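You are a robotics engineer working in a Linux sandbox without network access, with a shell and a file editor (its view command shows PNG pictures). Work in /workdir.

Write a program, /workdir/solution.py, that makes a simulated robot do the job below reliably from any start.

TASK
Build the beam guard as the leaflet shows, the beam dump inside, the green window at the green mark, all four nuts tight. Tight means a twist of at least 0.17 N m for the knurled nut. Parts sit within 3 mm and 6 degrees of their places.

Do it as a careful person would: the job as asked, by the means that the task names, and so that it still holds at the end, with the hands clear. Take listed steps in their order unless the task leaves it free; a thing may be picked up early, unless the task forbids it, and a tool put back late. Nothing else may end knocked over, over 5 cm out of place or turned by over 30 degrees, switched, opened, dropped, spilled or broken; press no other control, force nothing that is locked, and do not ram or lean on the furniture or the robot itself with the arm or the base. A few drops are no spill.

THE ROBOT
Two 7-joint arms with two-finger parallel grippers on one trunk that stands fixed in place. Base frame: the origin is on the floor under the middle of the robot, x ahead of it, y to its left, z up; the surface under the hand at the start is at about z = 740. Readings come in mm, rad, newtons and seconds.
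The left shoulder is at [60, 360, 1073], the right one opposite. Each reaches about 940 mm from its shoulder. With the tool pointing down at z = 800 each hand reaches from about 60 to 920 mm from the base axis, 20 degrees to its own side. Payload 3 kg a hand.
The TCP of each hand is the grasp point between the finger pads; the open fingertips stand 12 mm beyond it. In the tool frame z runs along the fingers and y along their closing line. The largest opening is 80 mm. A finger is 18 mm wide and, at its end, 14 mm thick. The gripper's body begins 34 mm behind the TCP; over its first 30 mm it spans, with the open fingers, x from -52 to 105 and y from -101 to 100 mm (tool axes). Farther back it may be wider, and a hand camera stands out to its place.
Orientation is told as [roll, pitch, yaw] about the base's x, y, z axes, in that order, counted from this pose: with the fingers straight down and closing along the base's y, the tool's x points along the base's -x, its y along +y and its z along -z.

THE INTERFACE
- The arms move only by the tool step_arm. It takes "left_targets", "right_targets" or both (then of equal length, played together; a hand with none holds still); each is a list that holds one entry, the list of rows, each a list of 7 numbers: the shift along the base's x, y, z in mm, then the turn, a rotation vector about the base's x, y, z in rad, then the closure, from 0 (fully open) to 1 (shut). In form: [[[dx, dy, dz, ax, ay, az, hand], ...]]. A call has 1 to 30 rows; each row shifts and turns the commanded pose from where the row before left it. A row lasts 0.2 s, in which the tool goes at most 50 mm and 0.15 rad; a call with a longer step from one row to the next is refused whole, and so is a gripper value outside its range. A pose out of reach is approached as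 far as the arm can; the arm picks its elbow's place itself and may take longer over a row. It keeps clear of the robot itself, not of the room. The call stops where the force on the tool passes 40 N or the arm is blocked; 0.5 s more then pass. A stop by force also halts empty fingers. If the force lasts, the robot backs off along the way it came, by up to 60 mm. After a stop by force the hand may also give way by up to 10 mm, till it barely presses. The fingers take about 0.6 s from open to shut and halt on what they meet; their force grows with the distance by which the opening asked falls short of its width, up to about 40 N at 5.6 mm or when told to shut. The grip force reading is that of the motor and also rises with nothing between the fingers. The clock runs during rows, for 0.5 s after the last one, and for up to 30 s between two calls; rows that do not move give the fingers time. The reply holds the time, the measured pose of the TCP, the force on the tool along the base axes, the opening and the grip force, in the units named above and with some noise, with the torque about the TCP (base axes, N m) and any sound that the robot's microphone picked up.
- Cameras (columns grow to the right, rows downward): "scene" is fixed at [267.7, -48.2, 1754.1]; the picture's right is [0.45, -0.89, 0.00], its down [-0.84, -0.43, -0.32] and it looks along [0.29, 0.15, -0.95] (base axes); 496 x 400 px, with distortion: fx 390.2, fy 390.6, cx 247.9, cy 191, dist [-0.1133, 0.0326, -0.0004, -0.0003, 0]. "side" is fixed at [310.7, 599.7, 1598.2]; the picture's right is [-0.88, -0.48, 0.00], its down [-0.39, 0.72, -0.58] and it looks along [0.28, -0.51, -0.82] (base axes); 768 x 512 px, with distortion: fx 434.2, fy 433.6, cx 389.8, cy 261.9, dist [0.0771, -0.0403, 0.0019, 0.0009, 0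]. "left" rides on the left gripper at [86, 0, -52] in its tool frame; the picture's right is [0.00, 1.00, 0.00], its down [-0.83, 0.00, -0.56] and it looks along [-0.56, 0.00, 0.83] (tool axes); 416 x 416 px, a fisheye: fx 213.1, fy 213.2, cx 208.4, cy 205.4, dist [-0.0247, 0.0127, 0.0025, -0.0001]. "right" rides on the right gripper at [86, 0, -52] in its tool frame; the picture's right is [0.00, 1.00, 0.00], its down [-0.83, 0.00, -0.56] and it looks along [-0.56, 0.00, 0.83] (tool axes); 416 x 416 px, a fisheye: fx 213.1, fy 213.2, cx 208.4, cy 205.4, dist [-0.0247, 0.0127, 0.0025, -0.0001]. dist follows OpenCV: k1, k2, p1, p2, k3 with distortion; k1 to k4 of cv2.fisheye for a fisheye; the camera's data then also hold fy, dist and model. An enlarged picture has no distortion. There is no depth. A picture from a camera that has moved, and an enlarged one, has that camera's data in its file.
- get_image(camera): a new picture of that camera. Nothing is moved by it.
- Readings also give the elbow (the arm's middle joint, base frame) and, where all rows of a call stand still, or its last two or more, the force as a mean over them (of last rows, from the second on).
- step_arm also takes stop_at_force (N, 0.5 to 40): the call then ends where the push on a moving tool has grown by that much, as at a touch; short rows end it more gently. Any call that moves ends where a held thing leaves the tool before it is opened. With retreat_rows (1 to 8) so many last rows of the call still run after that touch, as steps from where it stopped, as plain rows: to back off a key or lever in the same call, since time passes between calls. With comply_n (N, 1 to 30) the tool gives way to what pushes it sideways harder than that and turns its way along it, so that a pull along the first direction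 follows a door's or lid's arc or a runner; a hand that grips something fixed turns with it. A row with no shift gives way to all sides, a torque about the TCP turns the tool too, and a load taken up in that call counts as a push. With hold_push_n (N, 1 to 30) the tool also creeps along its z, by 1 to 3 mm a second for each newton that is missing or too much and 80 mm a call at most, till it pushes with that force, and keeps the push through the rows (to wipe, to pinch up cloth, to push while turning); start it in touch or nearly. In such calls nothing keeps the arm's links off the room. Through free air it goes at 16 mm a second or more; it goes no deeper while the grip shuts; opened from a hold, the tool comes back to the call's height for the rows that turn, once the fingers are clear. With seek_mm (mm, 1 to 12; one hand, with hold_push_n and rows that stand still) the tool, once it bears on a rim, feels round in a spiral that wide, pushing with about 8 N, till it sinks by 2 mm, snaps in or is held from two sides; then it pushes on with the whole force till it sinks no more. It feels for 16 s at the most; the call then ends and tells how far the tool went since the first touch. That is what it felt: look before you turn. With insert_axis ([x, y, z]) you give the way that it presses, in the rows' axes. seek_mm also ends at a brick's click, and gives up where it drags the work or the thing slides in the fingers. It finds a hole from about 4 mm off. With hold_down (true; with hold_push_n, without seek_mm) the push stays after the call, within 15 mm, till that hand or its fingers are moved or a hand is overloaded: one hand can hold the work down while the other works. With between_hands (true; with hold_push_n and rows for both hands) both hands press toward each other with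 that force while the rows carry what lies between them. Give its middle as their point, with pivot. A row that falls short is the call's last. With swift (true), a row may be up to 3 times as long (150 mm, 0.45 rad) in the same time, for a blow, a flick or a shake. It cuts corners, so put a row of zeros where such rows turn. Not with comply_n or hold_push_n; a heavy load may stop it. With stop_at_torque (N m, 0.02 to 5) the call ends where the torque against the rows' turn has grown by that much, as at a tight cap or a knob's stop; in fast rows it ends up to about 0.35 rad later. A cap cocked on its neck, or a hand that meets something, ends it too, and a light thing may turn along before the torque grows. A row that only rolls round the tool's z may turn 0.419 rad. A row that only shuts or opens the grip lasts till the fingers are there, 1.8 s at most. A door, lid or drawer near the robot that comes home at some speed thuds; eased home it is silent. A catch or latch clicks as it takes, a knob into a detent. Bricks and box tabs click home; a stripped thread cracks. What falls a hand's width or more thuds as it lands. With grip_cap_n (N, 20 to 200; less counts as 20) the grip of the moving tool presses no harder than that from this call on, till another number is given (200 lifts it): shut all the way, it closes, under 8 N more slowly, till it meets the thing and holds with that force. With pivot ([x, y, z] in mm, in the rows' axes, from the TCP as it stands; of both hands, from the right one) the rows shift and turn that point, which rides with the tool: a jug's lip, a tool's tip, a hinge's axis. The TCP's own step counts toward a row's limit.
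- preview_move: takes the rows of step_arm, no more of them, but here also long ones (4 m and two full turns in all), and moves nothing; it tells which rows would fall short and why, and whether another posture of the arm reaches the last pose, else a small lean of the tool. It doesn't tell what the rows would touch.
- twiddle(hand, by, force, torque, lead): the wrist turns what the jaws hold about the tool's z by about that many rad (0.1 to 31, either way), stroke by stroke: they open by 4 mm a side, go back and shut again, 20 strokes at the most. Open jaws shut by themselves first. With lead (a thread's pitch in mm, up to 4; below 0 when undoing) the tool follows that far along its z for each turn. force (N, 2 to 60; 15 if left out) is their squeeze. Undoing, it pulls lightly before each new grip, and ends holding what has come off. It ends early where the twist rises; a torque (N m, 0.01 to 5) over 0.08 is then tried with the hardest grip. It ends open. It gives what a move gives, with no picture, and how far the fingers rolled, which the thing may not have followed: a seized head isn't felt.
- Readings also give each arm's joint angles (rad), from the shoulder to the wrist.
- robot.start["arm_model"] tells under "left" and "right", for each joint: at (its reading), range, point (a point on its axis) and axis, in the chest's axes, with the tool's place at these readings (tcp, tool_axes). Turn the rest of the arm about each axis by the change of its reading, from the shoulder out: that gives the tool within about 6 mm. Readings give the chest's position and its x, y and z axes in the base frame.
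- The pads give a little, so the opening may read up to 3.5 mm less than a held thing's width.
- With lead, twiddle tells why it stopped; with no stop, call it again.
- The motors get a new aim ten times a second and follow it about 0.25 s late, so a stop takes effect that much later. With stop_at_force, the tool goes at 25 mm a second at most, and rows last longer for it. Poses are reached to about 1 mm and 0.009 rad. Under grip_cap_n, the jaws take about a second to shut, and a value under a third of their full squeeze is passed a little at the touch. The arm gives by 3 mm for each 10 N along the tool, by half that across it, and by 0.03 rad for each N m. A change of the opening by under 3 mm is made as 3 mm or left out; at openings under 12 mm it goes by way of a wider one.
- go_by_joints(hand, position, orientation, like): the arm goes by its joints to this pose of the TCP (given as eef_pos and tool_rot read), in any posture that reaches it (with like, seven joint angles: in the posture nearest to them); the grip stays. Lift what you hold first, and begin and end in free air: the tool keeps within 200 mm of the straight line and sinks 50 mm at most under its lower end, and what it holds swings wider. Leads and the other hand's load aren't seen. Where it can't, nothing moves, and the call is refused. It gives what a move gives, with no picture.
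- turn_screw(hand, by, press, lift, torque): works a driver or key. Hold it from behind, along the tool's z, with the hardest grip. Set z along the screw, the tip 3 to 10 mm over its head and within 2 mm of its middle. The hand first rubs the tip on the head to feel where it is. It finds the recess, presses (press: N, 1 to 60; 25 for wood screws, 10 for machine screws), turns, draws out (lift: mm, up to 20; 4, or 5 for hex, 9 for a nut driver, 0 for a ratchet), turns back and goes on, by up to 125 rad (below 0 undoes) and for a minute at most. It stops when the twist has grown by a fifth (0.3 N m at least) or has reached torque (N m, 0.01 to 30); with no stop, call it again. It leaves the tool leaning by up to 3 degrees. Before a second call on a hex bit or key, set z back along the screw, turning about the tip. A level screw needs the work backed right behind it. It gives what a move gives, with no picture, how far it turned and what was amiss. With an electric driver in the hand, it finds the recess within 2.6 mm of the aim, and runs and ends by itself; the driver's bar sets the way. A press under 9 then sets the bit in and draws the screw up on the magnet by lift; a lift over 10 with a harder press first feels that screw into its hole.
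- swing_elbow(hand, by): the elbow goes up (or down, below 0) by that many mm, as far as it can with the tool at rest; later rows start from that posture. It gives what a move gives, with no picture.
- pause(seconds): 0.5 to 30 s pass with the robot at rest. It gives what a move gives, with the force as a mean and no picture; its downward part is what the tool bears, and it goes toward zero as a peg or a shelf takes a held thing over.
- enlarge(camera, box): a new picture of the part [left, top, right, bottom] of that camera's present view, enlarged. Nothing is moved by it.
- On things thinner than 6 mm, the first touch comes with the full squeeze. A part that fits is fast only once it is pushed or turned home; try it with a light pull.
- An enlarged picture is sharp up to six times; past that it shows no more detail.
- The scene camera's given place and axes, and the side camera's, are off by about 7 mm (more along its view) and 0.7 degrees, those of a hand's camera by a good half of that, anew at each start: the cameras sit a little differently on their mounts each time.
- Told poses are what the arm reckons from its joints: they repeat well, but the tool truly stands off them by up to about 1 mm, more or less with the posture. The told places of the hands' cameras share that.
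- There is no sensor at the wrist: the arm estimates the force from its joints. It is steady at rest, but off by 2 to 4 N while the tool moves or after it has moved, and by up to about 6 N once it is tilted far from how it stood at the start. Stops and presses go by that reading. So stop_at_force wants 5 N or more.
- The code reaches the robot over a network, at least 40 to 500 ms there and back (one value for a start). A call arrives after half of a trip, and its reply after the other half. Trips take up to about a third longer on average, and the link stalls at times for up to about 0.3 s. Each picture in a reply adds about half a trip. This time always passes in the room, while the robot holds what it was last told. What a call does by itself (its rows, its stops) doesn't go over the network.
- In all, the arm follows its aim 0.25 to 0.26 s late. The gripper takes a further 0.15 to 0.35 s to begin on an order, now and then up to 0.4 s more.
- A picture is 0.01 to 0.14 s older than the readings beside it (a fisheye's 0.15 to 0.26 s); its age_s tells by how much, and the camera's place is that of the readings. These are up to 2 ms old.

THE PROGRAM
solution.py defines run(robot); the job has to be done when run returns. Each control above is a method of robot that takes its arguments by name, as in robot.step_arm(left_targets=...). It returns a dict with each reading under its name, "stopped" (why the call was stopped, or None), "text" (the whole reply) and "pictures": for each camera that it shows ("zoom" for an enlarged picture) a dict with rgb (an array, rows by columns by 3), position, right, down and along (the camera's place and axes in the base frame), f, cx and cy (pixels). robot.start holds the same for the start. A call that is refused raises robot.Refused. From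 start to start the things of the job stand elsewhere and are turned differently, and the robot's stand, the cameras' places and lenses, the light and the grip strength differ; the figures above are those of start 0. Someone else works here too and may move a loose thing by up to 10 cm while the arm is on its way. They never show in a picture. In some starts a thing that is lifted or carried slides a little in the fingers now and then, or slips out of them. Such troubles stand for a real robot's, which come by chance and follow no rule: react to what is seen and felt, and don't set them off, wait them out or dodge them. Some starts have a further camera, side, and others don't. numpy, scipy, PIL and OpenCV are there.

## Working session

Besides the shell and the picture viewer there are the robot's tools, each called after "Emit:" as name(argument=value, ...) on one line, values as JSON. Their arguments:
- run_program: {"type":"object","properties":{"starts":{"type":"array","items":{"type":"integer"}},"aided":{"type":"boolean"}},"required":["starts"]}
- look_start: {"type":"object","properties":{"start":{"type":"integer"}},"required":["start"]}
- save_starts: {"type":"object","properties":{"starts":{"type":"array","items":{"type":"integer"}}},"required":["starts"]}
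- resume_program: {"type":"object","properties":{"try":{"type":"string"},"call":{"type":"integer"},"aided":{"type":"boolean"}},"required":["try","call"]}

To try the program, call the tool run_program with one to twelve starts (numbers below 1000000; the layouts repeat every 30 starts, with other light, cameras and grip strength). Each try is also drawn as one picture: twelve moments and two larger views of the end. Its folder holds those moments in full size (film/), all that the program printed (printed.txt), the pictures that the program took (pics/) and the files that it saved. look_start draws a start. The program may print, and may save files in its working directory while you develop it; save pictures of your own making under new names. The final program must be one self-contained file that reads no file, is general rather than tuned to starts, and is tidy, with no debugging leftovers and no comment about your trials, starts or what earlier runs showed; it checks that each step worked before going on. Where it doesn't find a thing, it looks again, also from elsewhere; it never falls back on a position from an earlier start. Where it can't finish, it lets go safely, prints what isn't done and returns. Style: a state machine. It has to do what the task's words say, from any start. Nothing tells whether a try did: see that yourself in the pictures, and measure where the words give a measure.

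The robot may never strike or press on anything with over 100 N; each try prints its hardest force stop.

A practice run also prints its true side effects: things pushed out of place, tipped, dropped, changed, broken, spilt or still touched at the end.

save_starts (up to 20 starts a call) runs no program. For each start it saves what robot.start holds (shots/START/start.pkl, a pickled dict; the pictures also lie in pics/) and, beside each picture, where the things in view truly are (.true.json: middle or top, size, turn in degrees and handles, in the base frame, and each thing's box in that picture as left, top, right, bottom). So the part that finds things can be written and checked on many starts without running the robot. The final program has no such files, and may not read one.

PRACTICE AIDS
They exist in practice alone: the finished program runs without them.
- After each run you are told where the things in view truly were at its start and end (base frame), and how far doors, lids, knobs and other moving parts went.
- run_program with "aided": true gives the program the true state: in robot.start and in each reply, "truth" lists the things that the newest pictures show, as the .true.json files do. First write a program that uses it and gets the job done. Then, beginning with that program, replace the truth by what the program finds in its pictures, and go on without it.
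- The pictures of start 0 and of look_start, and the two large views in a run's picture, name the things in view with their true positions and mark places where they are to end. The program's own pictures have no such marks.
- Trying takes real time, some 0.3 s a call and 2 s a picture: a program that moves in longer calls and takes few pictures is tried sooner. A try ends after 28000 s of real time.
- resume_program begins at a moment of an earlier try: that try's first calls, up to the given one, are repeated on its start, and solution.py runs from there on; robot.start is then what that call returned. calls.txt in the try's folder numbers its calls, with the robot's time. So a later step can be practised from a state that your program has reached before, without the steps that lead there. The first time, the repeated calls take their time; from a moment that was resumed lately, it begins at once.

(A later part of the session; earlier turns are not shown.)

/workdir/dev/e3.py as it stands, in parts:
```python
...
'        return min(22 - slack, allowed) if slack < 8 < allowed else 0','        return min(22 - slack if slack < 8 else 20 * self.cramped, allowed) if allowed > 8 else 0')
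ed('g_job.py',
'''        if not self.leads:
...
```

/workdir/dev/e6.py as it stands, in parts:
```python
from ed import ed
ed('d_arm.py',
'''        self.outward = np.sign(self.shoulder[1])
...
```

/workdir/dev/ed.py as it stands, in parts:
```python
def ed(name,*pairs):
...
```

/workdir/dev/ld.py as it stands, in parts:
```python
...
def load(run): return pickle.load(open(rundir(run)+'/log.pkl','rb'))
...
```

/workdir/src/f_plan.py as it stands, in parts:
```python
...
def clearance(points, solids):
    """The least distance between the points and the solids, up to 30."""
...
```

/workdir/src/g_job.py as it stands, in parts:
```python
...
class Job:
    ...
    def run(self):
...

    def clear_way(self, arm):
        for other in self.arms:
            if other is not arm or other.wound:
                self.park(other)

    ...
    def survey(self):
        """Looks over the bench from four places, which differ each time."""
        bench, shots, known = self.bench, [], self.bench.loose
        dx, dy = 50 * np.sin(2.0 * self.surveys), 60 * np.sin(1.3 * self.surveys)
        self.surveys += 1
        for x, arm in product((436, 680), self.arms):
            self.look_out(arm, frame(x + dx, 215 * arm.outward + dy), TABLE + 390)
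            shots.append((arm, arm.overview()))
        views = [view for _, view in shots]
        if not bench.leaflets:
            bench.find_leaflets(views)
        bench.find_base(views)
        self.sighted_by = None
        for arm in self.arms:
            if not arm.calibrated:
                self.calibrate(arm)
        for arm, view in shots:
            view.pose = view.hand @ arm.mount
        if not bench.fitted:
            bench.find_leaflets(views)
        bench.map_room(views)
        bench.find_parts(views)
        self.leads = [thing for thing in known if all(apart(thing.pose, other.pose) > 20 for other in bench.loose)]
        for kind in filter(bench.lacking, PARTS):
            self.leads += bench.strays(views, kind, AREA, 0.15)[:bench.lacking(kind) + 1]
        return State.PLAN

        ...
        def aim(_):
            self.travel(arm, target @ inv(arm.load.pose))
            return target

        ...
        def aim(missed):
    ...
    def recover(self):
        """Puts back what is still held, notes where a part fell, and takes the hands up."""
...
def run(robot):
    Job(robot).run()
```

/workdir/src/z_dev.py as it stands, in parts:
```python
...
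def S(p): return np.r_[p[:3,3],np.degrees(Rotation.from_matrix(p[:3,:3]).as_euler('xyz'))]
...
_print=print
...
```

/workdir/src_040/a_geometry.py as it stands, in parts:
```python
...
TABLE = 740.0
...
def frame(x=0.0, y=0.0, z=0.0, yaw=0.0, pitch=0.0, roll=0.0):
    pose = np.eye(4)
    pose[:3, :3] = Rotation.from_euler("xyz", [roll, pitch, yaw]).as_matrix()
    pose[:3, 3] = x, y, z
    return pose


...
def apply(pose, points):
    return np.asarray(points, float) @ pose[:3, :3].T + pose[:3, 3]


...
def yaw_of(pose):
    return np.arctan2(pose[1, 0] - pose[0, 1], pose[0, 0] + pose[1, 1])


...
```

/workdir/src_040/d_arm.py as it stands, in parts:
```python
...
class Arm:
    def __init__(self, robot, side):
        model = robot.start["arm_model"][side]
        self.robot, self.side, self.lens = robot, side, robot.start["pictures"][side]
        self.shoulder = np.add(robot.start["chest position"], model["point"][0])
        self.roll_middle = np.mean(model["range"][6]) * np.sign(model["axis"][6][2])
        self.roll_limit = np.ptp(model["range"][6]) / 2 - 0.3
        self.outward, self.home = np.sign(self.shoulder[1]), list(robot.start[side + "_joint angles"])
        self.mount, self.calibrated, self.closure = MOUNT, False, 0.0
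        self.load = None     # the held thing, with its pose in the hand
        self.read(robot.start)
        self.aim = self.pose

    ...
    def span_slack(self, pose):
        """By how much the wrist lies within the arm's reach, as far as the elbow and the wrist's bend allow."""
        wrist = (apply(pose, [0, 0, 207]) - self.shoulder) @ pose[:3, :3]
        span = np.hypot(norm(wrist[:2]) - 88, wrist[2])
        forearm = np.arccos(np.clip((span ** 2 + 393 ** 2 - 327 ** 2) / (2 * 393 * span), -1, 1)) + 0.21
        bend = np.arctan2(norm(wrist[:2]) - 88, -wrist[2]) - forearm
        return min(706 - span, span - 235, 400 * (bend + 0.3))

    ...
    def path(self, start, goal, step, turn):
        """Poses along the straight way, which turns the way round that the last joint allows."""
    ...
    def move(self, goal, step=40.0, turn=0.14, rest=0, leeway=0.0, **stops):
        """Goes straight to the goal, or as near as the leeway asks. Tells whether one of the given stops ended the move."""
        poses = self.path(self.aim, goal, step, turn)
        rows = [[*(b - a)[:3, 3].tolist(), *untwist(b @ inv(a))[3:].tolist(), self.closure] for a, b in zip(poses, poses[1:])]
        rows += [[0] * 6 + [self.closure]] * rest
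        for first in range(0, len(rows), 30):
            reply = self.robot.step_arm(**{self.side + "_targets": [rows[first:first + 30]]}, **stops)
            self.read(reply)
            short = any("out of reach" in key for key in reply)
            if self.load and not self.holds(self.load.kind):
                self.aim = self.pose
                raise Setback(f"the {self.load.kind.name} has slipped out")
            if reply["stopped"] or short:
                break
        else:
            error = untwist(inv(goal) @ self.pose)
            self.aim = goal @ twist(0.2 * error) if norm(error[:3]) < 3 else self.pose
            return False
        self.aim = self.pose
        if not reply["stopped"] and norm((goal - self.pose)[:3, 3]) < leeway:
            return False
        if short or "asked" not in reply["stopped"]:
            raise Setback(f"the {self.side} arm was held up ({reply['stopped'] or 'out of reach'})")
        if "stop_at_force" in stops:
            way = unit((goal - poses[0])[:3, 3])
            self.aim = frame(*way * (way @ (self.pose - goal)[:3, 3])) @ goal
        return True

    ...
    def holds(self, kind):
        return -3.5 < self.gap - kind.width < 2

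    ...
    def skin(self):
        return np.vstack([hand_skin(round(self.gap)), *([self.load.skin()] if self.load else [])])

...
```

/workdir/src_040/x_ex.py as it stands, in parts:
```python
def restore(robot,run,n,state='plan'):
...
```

```bash
cd /workdir; cat src/e_bench.py; cat dev/st.py
```

```text
# ---------------------------------------------------------------- what is where

AREA = (220, -600, 960, 520)
MAP_CELL = 4.0
ROUGH, COARSE, FINE = (6, 4, 2.5, 1.5), (8, 5, 3, 2, 1.2), (3, 2, 1.2, 0.8, 0.5)    # how far the rounds of a fit look for edges


def solids_of(things):
    return [solid for thing in things for solid in thing.solids()]


def spread_of(kind, shift, height, lean, turn):
    return shift, shift, height, lean, lean, turn if kind.period else 0


def bench_colour(view):
    points = level_grid((330, -450, 750, 450), TABLE, 10)
    colours = view.sample(points)[view.shows(points)]
    return np.median(colours[colours @ LIGHT >= np.median(colours @ LIGHT)], 0)


def distinct(found, distance):
    """The poses with the best support among those that lie close together."""
    kept = []
    for pose, support in sorted(found, key=lambda pair: -pair[1]):
        if all(apart(pose, other) > distance for other, _ in kept):
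            kept.append((pose, support))
    return kept


def has_colour(view, kind, pose, bench):
    if kind.patch is None:
        return True
    colour = np.median(view.sample(apply(pose, kind.patch[None]))[0], 0) - bench
    if kind is NUT:
        return colour @ DARK > 0.5 and 0 < colour @ BLUE < 0.3 and abs(colour @ GREEN) < 0.15
    return colour @ kind.paint > max(0.2, *(colour @ tone - 0.01 for tone in (RED, GREEN, BLUE)))


def measure(views, kind, guess, reaches, solids):
    """Fits a loose part, which may lie anyhow. Of poses that fit about as well, one wins that explains more edges, is
    level, lies as was guessed and rests on the bench."""
    def likeliest(found):
        def merit(pose, support):
            height = 0 if kind.rack else Thing(kind, pose).skin()[:, 2].min() - TABLE
            evidence = (support - 0.7 * best(found)[1]) * points(pose) / points(best(found)[0])
            level = (abs(pose[2, 2]) > 1 - 1e-8) * (0.12 if pose[2, 2] > 0 else 0.06)
            familiar = 0.04 * (pose[:3, 2] @ guess[:3, 2] > 0.9)
            return evidence + level + familiar + np.interp(height, (-12, -5, -1.5, 1.5, 4), (-0.4, -0.2, 0, 0, -0.13))

        return max(found, key=lambda pair: merit(*pair))

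    def points(pose):
        return sum(len(kind.shape(apply(inv(pose), view.eye))) for view in views)

    def near(start, lean):
        return fit(views, kind.shape, start, spread_of(kind, 10, 10 if lean else 5, lean, 0.1), reaches, solids)

    def turned(yaw, tilt, up=0):
        return frame(*middle + up * sight / sight[2], yaw, tilt) @ frame(*-kind.middle)

    middle = apply(guess, kind.middle)
    solids = [*solids, *(rack.moved(guess) for rack in kind.rack if tilt_of(guess) < 0.3)]
    sight, found = unit(views[0].eye - middle), [near(guess, 0.2)]
    if tilt_of(guess) < 0.3 or not kind.period:
        found += [near(turned(yaw_of(guess), 0, up), 0) for up in (0, -5, 7)]
        found += [near(turned(yaw_of(guess) + turn, 0), 0) for turn in (-0.07, 0.07) if kind.period]
    if not kind.period:
        found += [near(turned(0, np.pi, up), 0) for up in (0, -5)]
        if best(found)[1] < 0.75:
            found += [near(turned(yaw, tilt), 0.2) for tilt in (0.8, QUARTER) for yaw in np.arange(8) * np.pi / 4]
        found.append(near(likeliest(found)[0] @ kind.overturned(), 0.2))
    pose, support = likeliest(found)
    if not kind.period and tilt_of(pose) > 1e-4:
        pose = frame(*pose[:3, 3], np.arctan2(pose[1, 2], pose[0, 2]), tilt_of(pose))
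    return pose, support


def likeness(view, kind, solids):
    """For each pixel, from 0 to 1, how much it looks like this kind of part; NaN where a known thing stands."""
    colour = cv2.GaussianBlur(view.log, (0, 0), 1) - bench_colour(view).astype(np.float32)
    vivid = np.max([colour @ tone for tone in (RED, GREEN, BLUE, YELLOW)], 0)
    if kind is POST:
        slope = cv2.Sobel(colour @ LIGHT, -1, 1, 0) + 1j * cv2.Sobel(colour @ LIGHT, -1, 0, 1)
        stripes = np.abs(ndimage.gaussian_filter(slope ** 2 / (np.abs(slope) ** 2 + 0.04), 2.5))
        like = np.clip(3 * stripes, 0, 1) * np.clip((0.45 - vivid) / 0.1, 0, 1)
    elif kind is NUT:
        like = np.clip((colour @ DARK - 0.5) / 0.4, 0, 1) * (colour @ BLUE < 0.4)
    else:
        like = np.clip((colour @ kind.paint - 0.15) / 0.15, 0, 1) * (colour @ kind.paint >= vivid)
    hidden = np.zeros(like.shape, np.uint8)
    for solid in solids:
        points = apply(solid.pose, corners(np.add(solid.half, 1)))
        backdrop = solid.half[2] < 0.2 * solid.half[0] and not (kind is NUT and solid.half[0] > 80)
        if not backdrop and apply(inv(view.pose), points)[:, 2].min() > 20:
            cv2.fillConvexPoly(hidden, cv2.convexHull(view.project(points).astype(np.int32)), 1)
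    return np.where(hidden, np.nan, like).astype(np.float32)


def aloft(points, solids):
    """How far points hang over the bench, its low trays and the known things."""
    return min([points[:, 2].min() - TABLE - 25, *(solid.distance(points).min() for solid in solids)])


def plausible(views, thing, solids):
    """Whether a thing rests on the bench or on something, outside the known things and in sight."""
    skin = thing.skin()
    core, middle = thing.middle + 0.7 * (skin - thing.middle), thing.middle[None]
    sights = sum(view.shows(middle)[0] and not any(solid.hides(middle, view.eye)[0] for solid in solids) for view in views)
    buried = sum(np.mean(solid.distance(core) <= 0) for solid in solids)
    return skin[:, 2].min() > TABLE - 6 and aloft(skin, solids) < 6 and buried < 0.15 and sights > 0


def carve(views, kind, grid, solids):
    """For each point of a grid in space, from 0 to 1, how well the views agree that it belongs to this kind of part."""
    seen = []
    for view in views:
        at = view.project(grid.reshape(len(grid), -1, 3)).astype(np.float32) - 0.5
        like = cv2.remap(likeness(view, kind, solids), at, None, cv2.INTER_NEAREST, borderValue=np.nan)
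        seen.append(like.reshape(grid.shape[:3]))
    count = np.sum(~np.isnan(seen), 0)
    return np.nan_to_num(np.fmin.reduce(seen) + np.nansum(seen, 0) / np.maximum(count, 1)) / 2 * count / (count + 0.3)


def layings(hull, grid, kind, solids):
    """For each of the likeliest lumps in a carved space, the poses in which the part fills it best."""
    skin = kind.solids[0].skin(max(kind.solids[0].half) / 2.1) - kind.middle
    body, radius = skin - 2 * np.sign(skin) * (np.abs(skin) > 2), norm(skin, axis=1).max()
    size = np.clip(np.median(kind.solids[0].half), 8, 25) / MAP_CELL
    inside, around = (ndimage.gaussian_filter(hull, k * size, mode=("nearest", "nearest", "constant")) for k in (0.6, 1.5))
    lumps = inside - around
    sites = np.argwhere((lumps == ndimage.maximum_filter(lumps, 15)) & (lumps > 0.05))
    sites = sorted(sites, key=lambda site: -lumps[tuple(site)])
    sites = [site for site in sites if aloft(grid[tuple(site)][None], solids) < radius]

    rim, reach = 50, int(radius / MAP_CELL / 2) + 3
    hull = np.pad(hull, rim)
    turns = Rotation.random(2000 if kind.period else 300, random_state=0).as_rotvec()
    turned, strides = np.array([twist([0, 0, 0, *turn]) for turn in turns]), np.array(hull.strides) // hull.itemsize
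    inner, outer = (np.round(points @ turned[:, :3, :3].swapaxes(1, 2) / MAP_CELL).astype(int) @ strides
                    for points in (body, skin + 7 * unit(skin)))
    for site in sites[:6]:
        cells = site + rim + np.argwhere(np.ones((2 * reach + 1,) * 3)) - reach
        cells = cells[hull[tuple(cells.T)] > 0.4]
        if len(cells) == 0:
            continue
        cells = cells[np.random.default_rng(0).permutation(len(cells))[:600]]
        scores = np.array([hull.take(at + inner).mean(1) - 0.3 * hull.take(at + outer).mean(1) for at in cells @ strides])
        peaks, poses = scores.max(0), []
        for _ in range(16):
            i = np.argmax(peaks)
            middle = grid[0, 0, 0] + (cells[np.argmax(scores[:, i])] - rim) * MAP_CELL
            poses.append(frame(*middle) @ turned[i] @ frame(*-kind.middle))
            peaks[angle_between(turned[:, None], turned[i] @ kind.turns()).min(1) < (0.25 if kind.period else 0.6)] = -1
        yield poses


def hunt(views, kind, area, solids):
    """Finds parts that lie anyhow: carves out the space that looks like the part, lays the part into it in many ways, and
    fits those to the edges. Gives poses with their supports, the best first."""
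    def settle(start):
        pose, support = fit(views, kind.shape, start, spread_of(kind, 15, 15, 0.3, 0.3), (8, 6, 4, 3, 2, 1.5), solids)
        return pose, support * plausible(views, Thing(kind, pose), solids)

    grid = np.stack([level_grid(area, z, MAP_CELL) for z in np.arange(TABLE + 2, TABLE + 160, MAP_CELL)], 2)
    found = [best(map(settle, poses)) for poses in layings(carve(views, kind, grid, solids), grid, kind, solids)]
    found = distinct(found, 20)[:3]
    hops = [frame(*kind.middle) @ twist(sign * hop) @ frame(*-kind.middle)
            for hop in np.diag((7, 7, 12, 0.15, 0.15, 0.6)) for sign in (1, -1)]
    for i, (pose, support) in enumerate(found):
        while 0.2 < support < 0.7 and (hopped := best(settle(pose @ hop) for hop in hops))[1] > support + 0.03:
            pose, support = found[i] = hopped
    return [measure(views, kind, kind.uprightest(pose), (3, 2, 1.5), solids) for pose, support in found if support > 0.25]


class Bench:
    def __init__(self):
        self.base = None
        self.fitted = {}     # for each filled seat, its part's pose on the base
        self.loose = []
        self.leaflets = []
        self.vain = []       # things that were not there on a closer look
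        self.room = None     # for each cell of the map, the distance to the nearest cell that is not bare bench

    def guard(self, base=None, fitted=None):
        base, fitted = self.base if base is None else base, self.fitted if fitted is None else fitted
        return [Thing(BASE, base), *(Thing(seat.kind, base @ pose) for seat, pose in fitted.items())]

    def guard_without(self, seat):
        return self.guard(fitted={other: pose for other, pose in self.fitted.items() if other is not seat})

    def solids(self, without=(), guard=None):
        if guard is None:
            guard = [] if self.base is None else self.guard()
        things = [*self.leaflets, *self.loose, *guard]
        wall = [upright(leaflet.pose[0, 3] + 250, 0, TABLE, 1500, 100, 1000) for leaflet in self.leaflets]
        return wall + solids_of(thing for thing in things if thing not in without)

    def lacking(self, kind):
        empty = sum(seat.kind is kind and seat not in self.fitted for seat in SEATS)
        return empty - sum(thing.kind is kind for thing in self.loose)

    def doubts(self, kind, pose):
        return sum(thing.kind is kind and apart(thing.pose, pose) < 20 for thing in self.vain)

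    def taken(self, pose):
        return any(norm((thing.pose - pose)[:3, 3]) < 11 for thing in [*self.loose, *self.guard()])

    def room_at(self, points):
        cells = np.round((points[..., :2] - AREA[:2]) / MAP_CELL).astype(int)
        return self.room[tuple(np.clip(cells, 0, np.array(self.room.shape) - 1).T)]

    def find_leaflets(self, views):
        face = [(96.5 * (t - 1), y, 265 * t) for t in np.linspace(0.02, 0.4, 8) for y in np.linspace(-200, 200, 30)]
        tones, found = [bench_colour(view) for view in views], []
        for view in views:
            for guess, _ in scan(view, moved(frame(z=TABLE), LEAFLET.outline), LEAFLET, (650, -900, 1050, 900), 12):
                if abs(yaw_of(guess)) < 0.6:
                    spread = spread_of(LEAFLET, 30, 1, 0, 0.1)
                    pose, support = fit(views, leaflet_shape, raised(guess, TABLE), spread, (30, 20, 12, 8, 5))
                    points = apply(pose, face)[None]
                    colours = np.vstack([(v.sample(points) - tone)[v.shows(points)] for v, tone in zip(views, tones)])
                    card = np.sum((colours @ BLUE > 0.08) & (colours @ LIGHT > -0.25)) / (len(colours) + 20)
                    if card > 0.5 and support > 0.25:
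                        found.append((pose, support * card))
        self.leaflets = [Thing(LEAFLET, pose) for pose, _ in distinct(found, 400)]

    def map_room(self, views):
        grid, bare = level_grid(AREA, TABLE, MAP_CELL), False
        for view in views:
            colour = view.sample(grid, 1.0) - bench_colour(view)
            plain = (np.abs(colour @ BLUE) < 0.1) & (np.abs(colour @ GREEN) < 0.07) & (colour @ LIGHT > -0.6)
            bare |= plain & view.shows(grid)
        self.room = cv2.distanceTransform(bare.astype(np.uint8), cv2.DIST_L2, 5) * MAP_CELL

    def fit_base(self, views, guess, reaches, fitted=None):
        """Fits the base, leaving out the edges that its own parts hide."""
        guess = at_height(guess, PLATE_TOP)
        parts = solids_of(self.guard(guess, fitted)[1:])
        spread = spread_of(BASE, 2 * reaches[0], 1.5, 0, 0.03 * reaches[0])
        return fit(views, roofed_shape if STEPS[-2][0] in self.fitted else base_shape, guess, spread, reaches, parts)

    def find_base(self, views):
        """Looks for the base where it was, and failing that all over the bench."""
        pose, support = (None, 0) if self.base is None else self.fit_base(views, self.base, (20, 10, 6, 4))
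        if support < 0.5:
            outline = moved(frame(z=PLATE_TOP), BASE.outline)
            guesses = [guess for view in views for guess, _ in scan(view, outline, BASE, AREA, 2)]
            found = [self.fit_base(views, guess @ turn, (10, 6, 4)) for guess in guesses for turn in QUARTERS]
            pose, support = best([(pose, support), *found])
        if support < 0.35:
            raise Setback("the base is not to be seen")
        self.base = pose

    def sightings(self, view, kind, area, count, solids):
        """The parts of one kind that a view may show standing on the bench, each with its support."""
        found, tone = [], bench_colour(view)
        for guess, _ in scan(view, moved(frame(z=kind.top), kind.outline), kind, area, count):
            guess = raised(guess, kind.top)
            middle = guess[None, :3, 3]
            hidden = any(solid.hides(middle, view.eye)[0] for solid in solids)
            if not hidden and np.abs(apply(inv(self.base), middle)[0, :2]).max() > 88 and not self.doubts(kind, guess):
                found.append(fit([view], kind.shape, guess, spread_of(kind, 10, 3, 0, 0.1), ROUGH, solids))
        return [(pose, support) for pose, support in found
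                if support > kind.sure and has_colour(view, kind, pose, tone) and not self.taken(pose)]

    def find_parts(self, views):
        self.loose = []
        for kind in filter(self.lacking, PARTS):
            wanted, solids = self.lacking(kind), self.solids()
            seen = [pair for view in views for pair in self.sightings(view, kind, AREA, 2 * wanted + 8, solids)]
            votes = [(pose, sum(support ** 2 for other, support in seen if apart(pose, other) < 18))
                     for pose, _ in distinct(seen, 20)]
            for guess, _ in distinct(votes, 20)[:wanted]:
                pose, support = measure(views, kind, guess, ROUGH, solids)
                self.loose.append(Thing(kind, pose if support > kind.sure else guess))

    def strays(self, views, kind, area, least):
        """Parts that stand or lie anyhow in the area and are not known yet, the likeliest first."""
        area, solids = np.r_[np.maximum(area[:2], AREA[:2]), np.minimum(area[2:], AREA[2:])], self.solids()
        standing = distinct([pair for view in views for pair in self.sightings(view, kind, area, 4, solids)], 20)
        found = hunt(views, kind, area, solids) + [measure(views, kind, pose, ROUGH, solids) for pose, _ in standing]
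        found = [(pose, support * 0.7 ** self.doubts(kind, pose)) for pose, support in found
                 if plausible(views, Thing(kind, pose), solids) and not self.taken(pose)]
        return [Thing(kind, pose, examined=True) for pose, support in distinct(found, 20) if support > least]


from rp import *
def job_at(run,n,state='plan'):
    s=[s for s in states(run) if s['n']==n and s['state']==state][-1]
    j=Job(Replay(run,n)); b=j.bench; B=s['bench']; b.base=B['base']; b.fitted={SEATS[i]:p for i,p in B['fitted']}
    b.loose=[Thing(KINDS[k],p) for k,p in B['loose']]; b.leaflets=[Thing(LEAFLET,p) for p in B['leaflets']]; b.room=np.full((200,300),99.)
    for a,m in zip(j.arms,s['mounts']): a.mount=m; a.calibrated=True; a.read([e[3] for e in LOG(run)[:n] if 'left_eef_pos' in e[3]][-1]); a.aim=a.pose
    return j
def surveys(run):
    """stitched views of each survey: list of (call, views)"""
    L=LOG(run); out=[]
    for s in states(run):
        if s['state']=='survey':
            ns=[i for i in range(s['n']+1,min(s['n']+45,len(L)+1)) if L[i-1][1]=='enlarge' and L[i-1][0]=='survey'][:16]
            if len(ns)<16: continue
            M=dict(zip(('left','right'),states(run)[-1]['mounts']))
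            out.append((s['n'],[stitch([view(run,n) for n in ns[i:i+4]],M[L[ns[i]-1][2]['camera']]) for i in range(0,16,4)]))
    return out
def crop(v,c,r,size=300,im=None):
    u=v.project(np.array([c],float))[0]; k=r*v.f/norm(v.eye-c); im=rgb(v) if im is None else im
    M=np.array([[size/2/k,0,size/2-u[0]*size/2/k],[0,size/2/k,size/2-u[1]*size/2/k]]); return cv2.warpAffine(im,M,(size,size),flags=cv2.INTER_CUBIC)
def looks(run,kinds=('survey','search')):
    """(state record, four stitched views) of each survey and search"""
    L=LOG(run); out=[]; ST=states(run)
    for s,nx in zip(ST,ST[1:]):
        if s['state'] in kinds:
            ns=[i for i in range(s['n']+1,nx['n']+1) if L[i-1][1]=='enlarge'][:16]
            M=dict(zip(('left','right'),ST[-1]['mounts']))
            if len(ns)==16: out.append((s,nx,lambda ns=ns,M=M:[stitch([view(run,n) for n in ns[i:i+4]],M[L[ns[i]-1][2]['camera']]) for i in range(0,16,4)]))
    return out
def bench_of(s):
    b=Bench(); B=s['bench']; b.base=B['base']; b.fitted={SEATS[i]:p for i,p in B['fitted']}
    b.loose=[Thing(KINDS[k],p) for k,p in B['loose']]; b.leaflets=[Thing(LEAFLET,p) for p in B['leaflets']]; b.room=np.full((200,300),99.) if B['room'] is None else B['room'].astype(float)
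    return b
def raw(run,n):
    """the view with its uncompressed picture"""
    import os
    v=view(run,n); c=[]
    for k in range(max(n-30,0),n+90):
        f=f'/workdir/runs/{run}/pics/{k:03d}_zoom.png'
        if os.path.exists(f) and (im:=cv2.imread(f)).shape==v.log.shape:
            l=np.log(im[...,::-1].astype(np.float32)+12); c.append((np.abs(l-v.log).mean(),k,l))
    d,k,v.log=min(c,key=lambda x:x[0]); assert d<.08,(d,k); return v
```

```bash
cd /workdir/dev; python3 - <<'E'
from ed import ed
ed('d_arm.py',
'''        """By how much the wrist lies within the arm's reach, as far as the elbow and the wrist's bend allow."""
        wrist = (apply(pose, [0, 0, 207]) - self.shoulder) @ pose[:3, :3]
''','''        """By how much the wrist lies within the arm's reach, as far as the elbow, the wrist's bend and the other arm allow."""
        place = apply(pose, [0, 0, 207])
        wrist, across = (place - self.shoulder) @ pose[:3, :3], norm(place[:2] - self.shoulder[:2] * (1, -1))
''',
'400 * (bend + 0.3))','400 * (bend + 0.3), across - 215)',
'''        self.load = None     # the held thing, with its pose in the hand
''','''        self.load = None     # the held thing, with its pose in the hand
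        self.jammed = False  # the arm could not follow a move
''',
'''        if short or "asked" not in reply["stopped"]:
''','''        if short or "asked" not in reply["stopped"]:
            self.jammed = short
''')
ed('g_job.py',
'''    def clear_way(self, arm):
''','''    def work_free(self, arm):
        """Rights a hand that could not go on and draws it a little toward its own side, if that way is clear."""
        goal, solids = frame(*arm.aim[:3, 3] + (0, 30 * arm.outward, 5), yaw_of(arm.aim)), self.bench.solids()
        skins = [apply(pose, arm.skin()) for pose in arm.path(arm.aim, goal, 10, 0.1)]
        if all(clearance(skin, solids) > 2 and skin[:, 2].min() > TABLE + 30 for skin in skins):
            arm.move(goal, step=10, turn=0.08, leeway=50)
        arm.jammed = False

    def clear_way(self, arm):
''',
'''        for arm in self.arms:
            if arm.load and arm.holds(arm.load.kind):
''','''        for arm in self.arms:
            if arm.jammed:
                self.work_free(arm)
            if arm.load and arm.holds(arm.load.kind):
''')
E
cat > ../src/v_ex.py <<'E'
def experiment(robot):
    j=restore(robot,'042_start339',671,'recover'); j.arms[1].jammed=True; j.arms[1].closure=.5
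    for s in j.tightened:
        if s in j.bench.fitted: j.tightened[s]=1; j.to_run[s]=0
    j.recover(); _print('recovered', S(j.arms[1].pose)); j.run()
E
cd ..; sh mk.sh "z_dev.py x_ex.py v_ex.py" 0; awk 'length>128' src/[a-g]_*.py; sed -n 668,674p runs/042_start339/calls.txt | cut -c1-120
```

```text
668 1102.2 s step_arm
669 1103.5 s step_arm
670 1104.7 s step_arm
671 1107.3 s step_arm
672 1108.9 s step_arm
673 1109.9 s step_arm
674 1110.9 s step_arm
```

Emit:
resume_program(try="042_start339", call=671)

```text
start 339: the program ran to its end; ended at 1634 s after 360 calls; force stops 0; side effects: none; picture: runs/043_start339/film.png
truly, at the start (base frame, mm): guard base middle [523.0, 103.0, 809.0], turned -88.0 degrees; beam dump middle [622.0, 293.0, 758.0], turned 160.0 degrees; guard panel middle [554.0, -107.0, 798.0], turned -70.0 degrees; guard panel middle [436.0, -151.0, 798.0], turned -70.0 degrees; guard panel middle [514.0, -121.0, 798.0], turned -70.0 degrees; laser window middle [475.0, -136.0, 798.0], turned -70.0 degrees; slotted post middle [340.0, -116.0, 795.0], turned -103.0 degrees; slotted post middle [654.0, -22.0, 795.0], turned -169.0 degrees; slotted post middle [704.0, -218.0, 795.0], turned 67.0 degrees; slotted post middle [729.0, 337.0, 795.0], turned 9.0 degrees; guard roof middle [455.0, 332.0, 755.0], turned 9.0 degrees; knurled nut middle [304.0, 32.0, 747.0], turned -92.0 degrees; knurled nut middle [363.0, 133.0, 750.0], turned 3.0 degrees; knurled nut middle [390.0, 13.0, 755.0], turned 33.0 degrees; knurled nut middle [337.0, -55.0, 747.0], turned 110.0 degrees; panel rack middle [495.0, -129.0, 753.0], turned -70.0 degrees
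truly, at the end (base frame, mm): guard base middle [522.0, 103.0, 809.0], turned -88.0 degrees; beam dump middle [522.0, 103.0, 766.0], turned 27.0 degrees; guard panel middle [525.0, 40.0, 806.0], turned 2.0 degrees; guard panel middle [584.0, 106.0, 806.0], turned -88.0 degrees; guard panel middle [521.0, 165.0, 806.0], turned 2.0 degrees; laser window middle [461.0, 100.0, 806.0], turned -88.0 degrees; slotted post middle [462.0, 38.0, 804.0], turned 92.0 degrees; slotted post middle [582.0, 167.0, 804.0], turned -178.0 degrees; slotted post middle [458.0, 162.0, 804.0], turned -177.0 degrees; slotted post middle [586.0, 43.0, 804.0], turned -88.0 degrees; guard roof middle [523.0, 103.0, 874.0], turned 92.0 degrees; knurled nut middle [462.0, 38.0, 871.0], turned 174.0 degrees; knurled nut middle [458.0, 162.0, 871.0], turned 142.0 degrees; knurled nut middle [582.0, 167.0, 871.0], turned -175.0 degrees; knurled nut middle [586.0, 43.0, 871.0], turned 55.0 degrees; clamp bar middle [386.0, -600.0, 761.0], turned -90.0 degrees
recovered [ 399.7  -590.2  1099.9     0.11    0.17    0.  ]
The beam guard is built and its nuts are tight.
```

```bash
cd /workdir; mv src/v_ex.py dev/; sh mk.sh z_dev.py 0
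```

```text
(no output)
```

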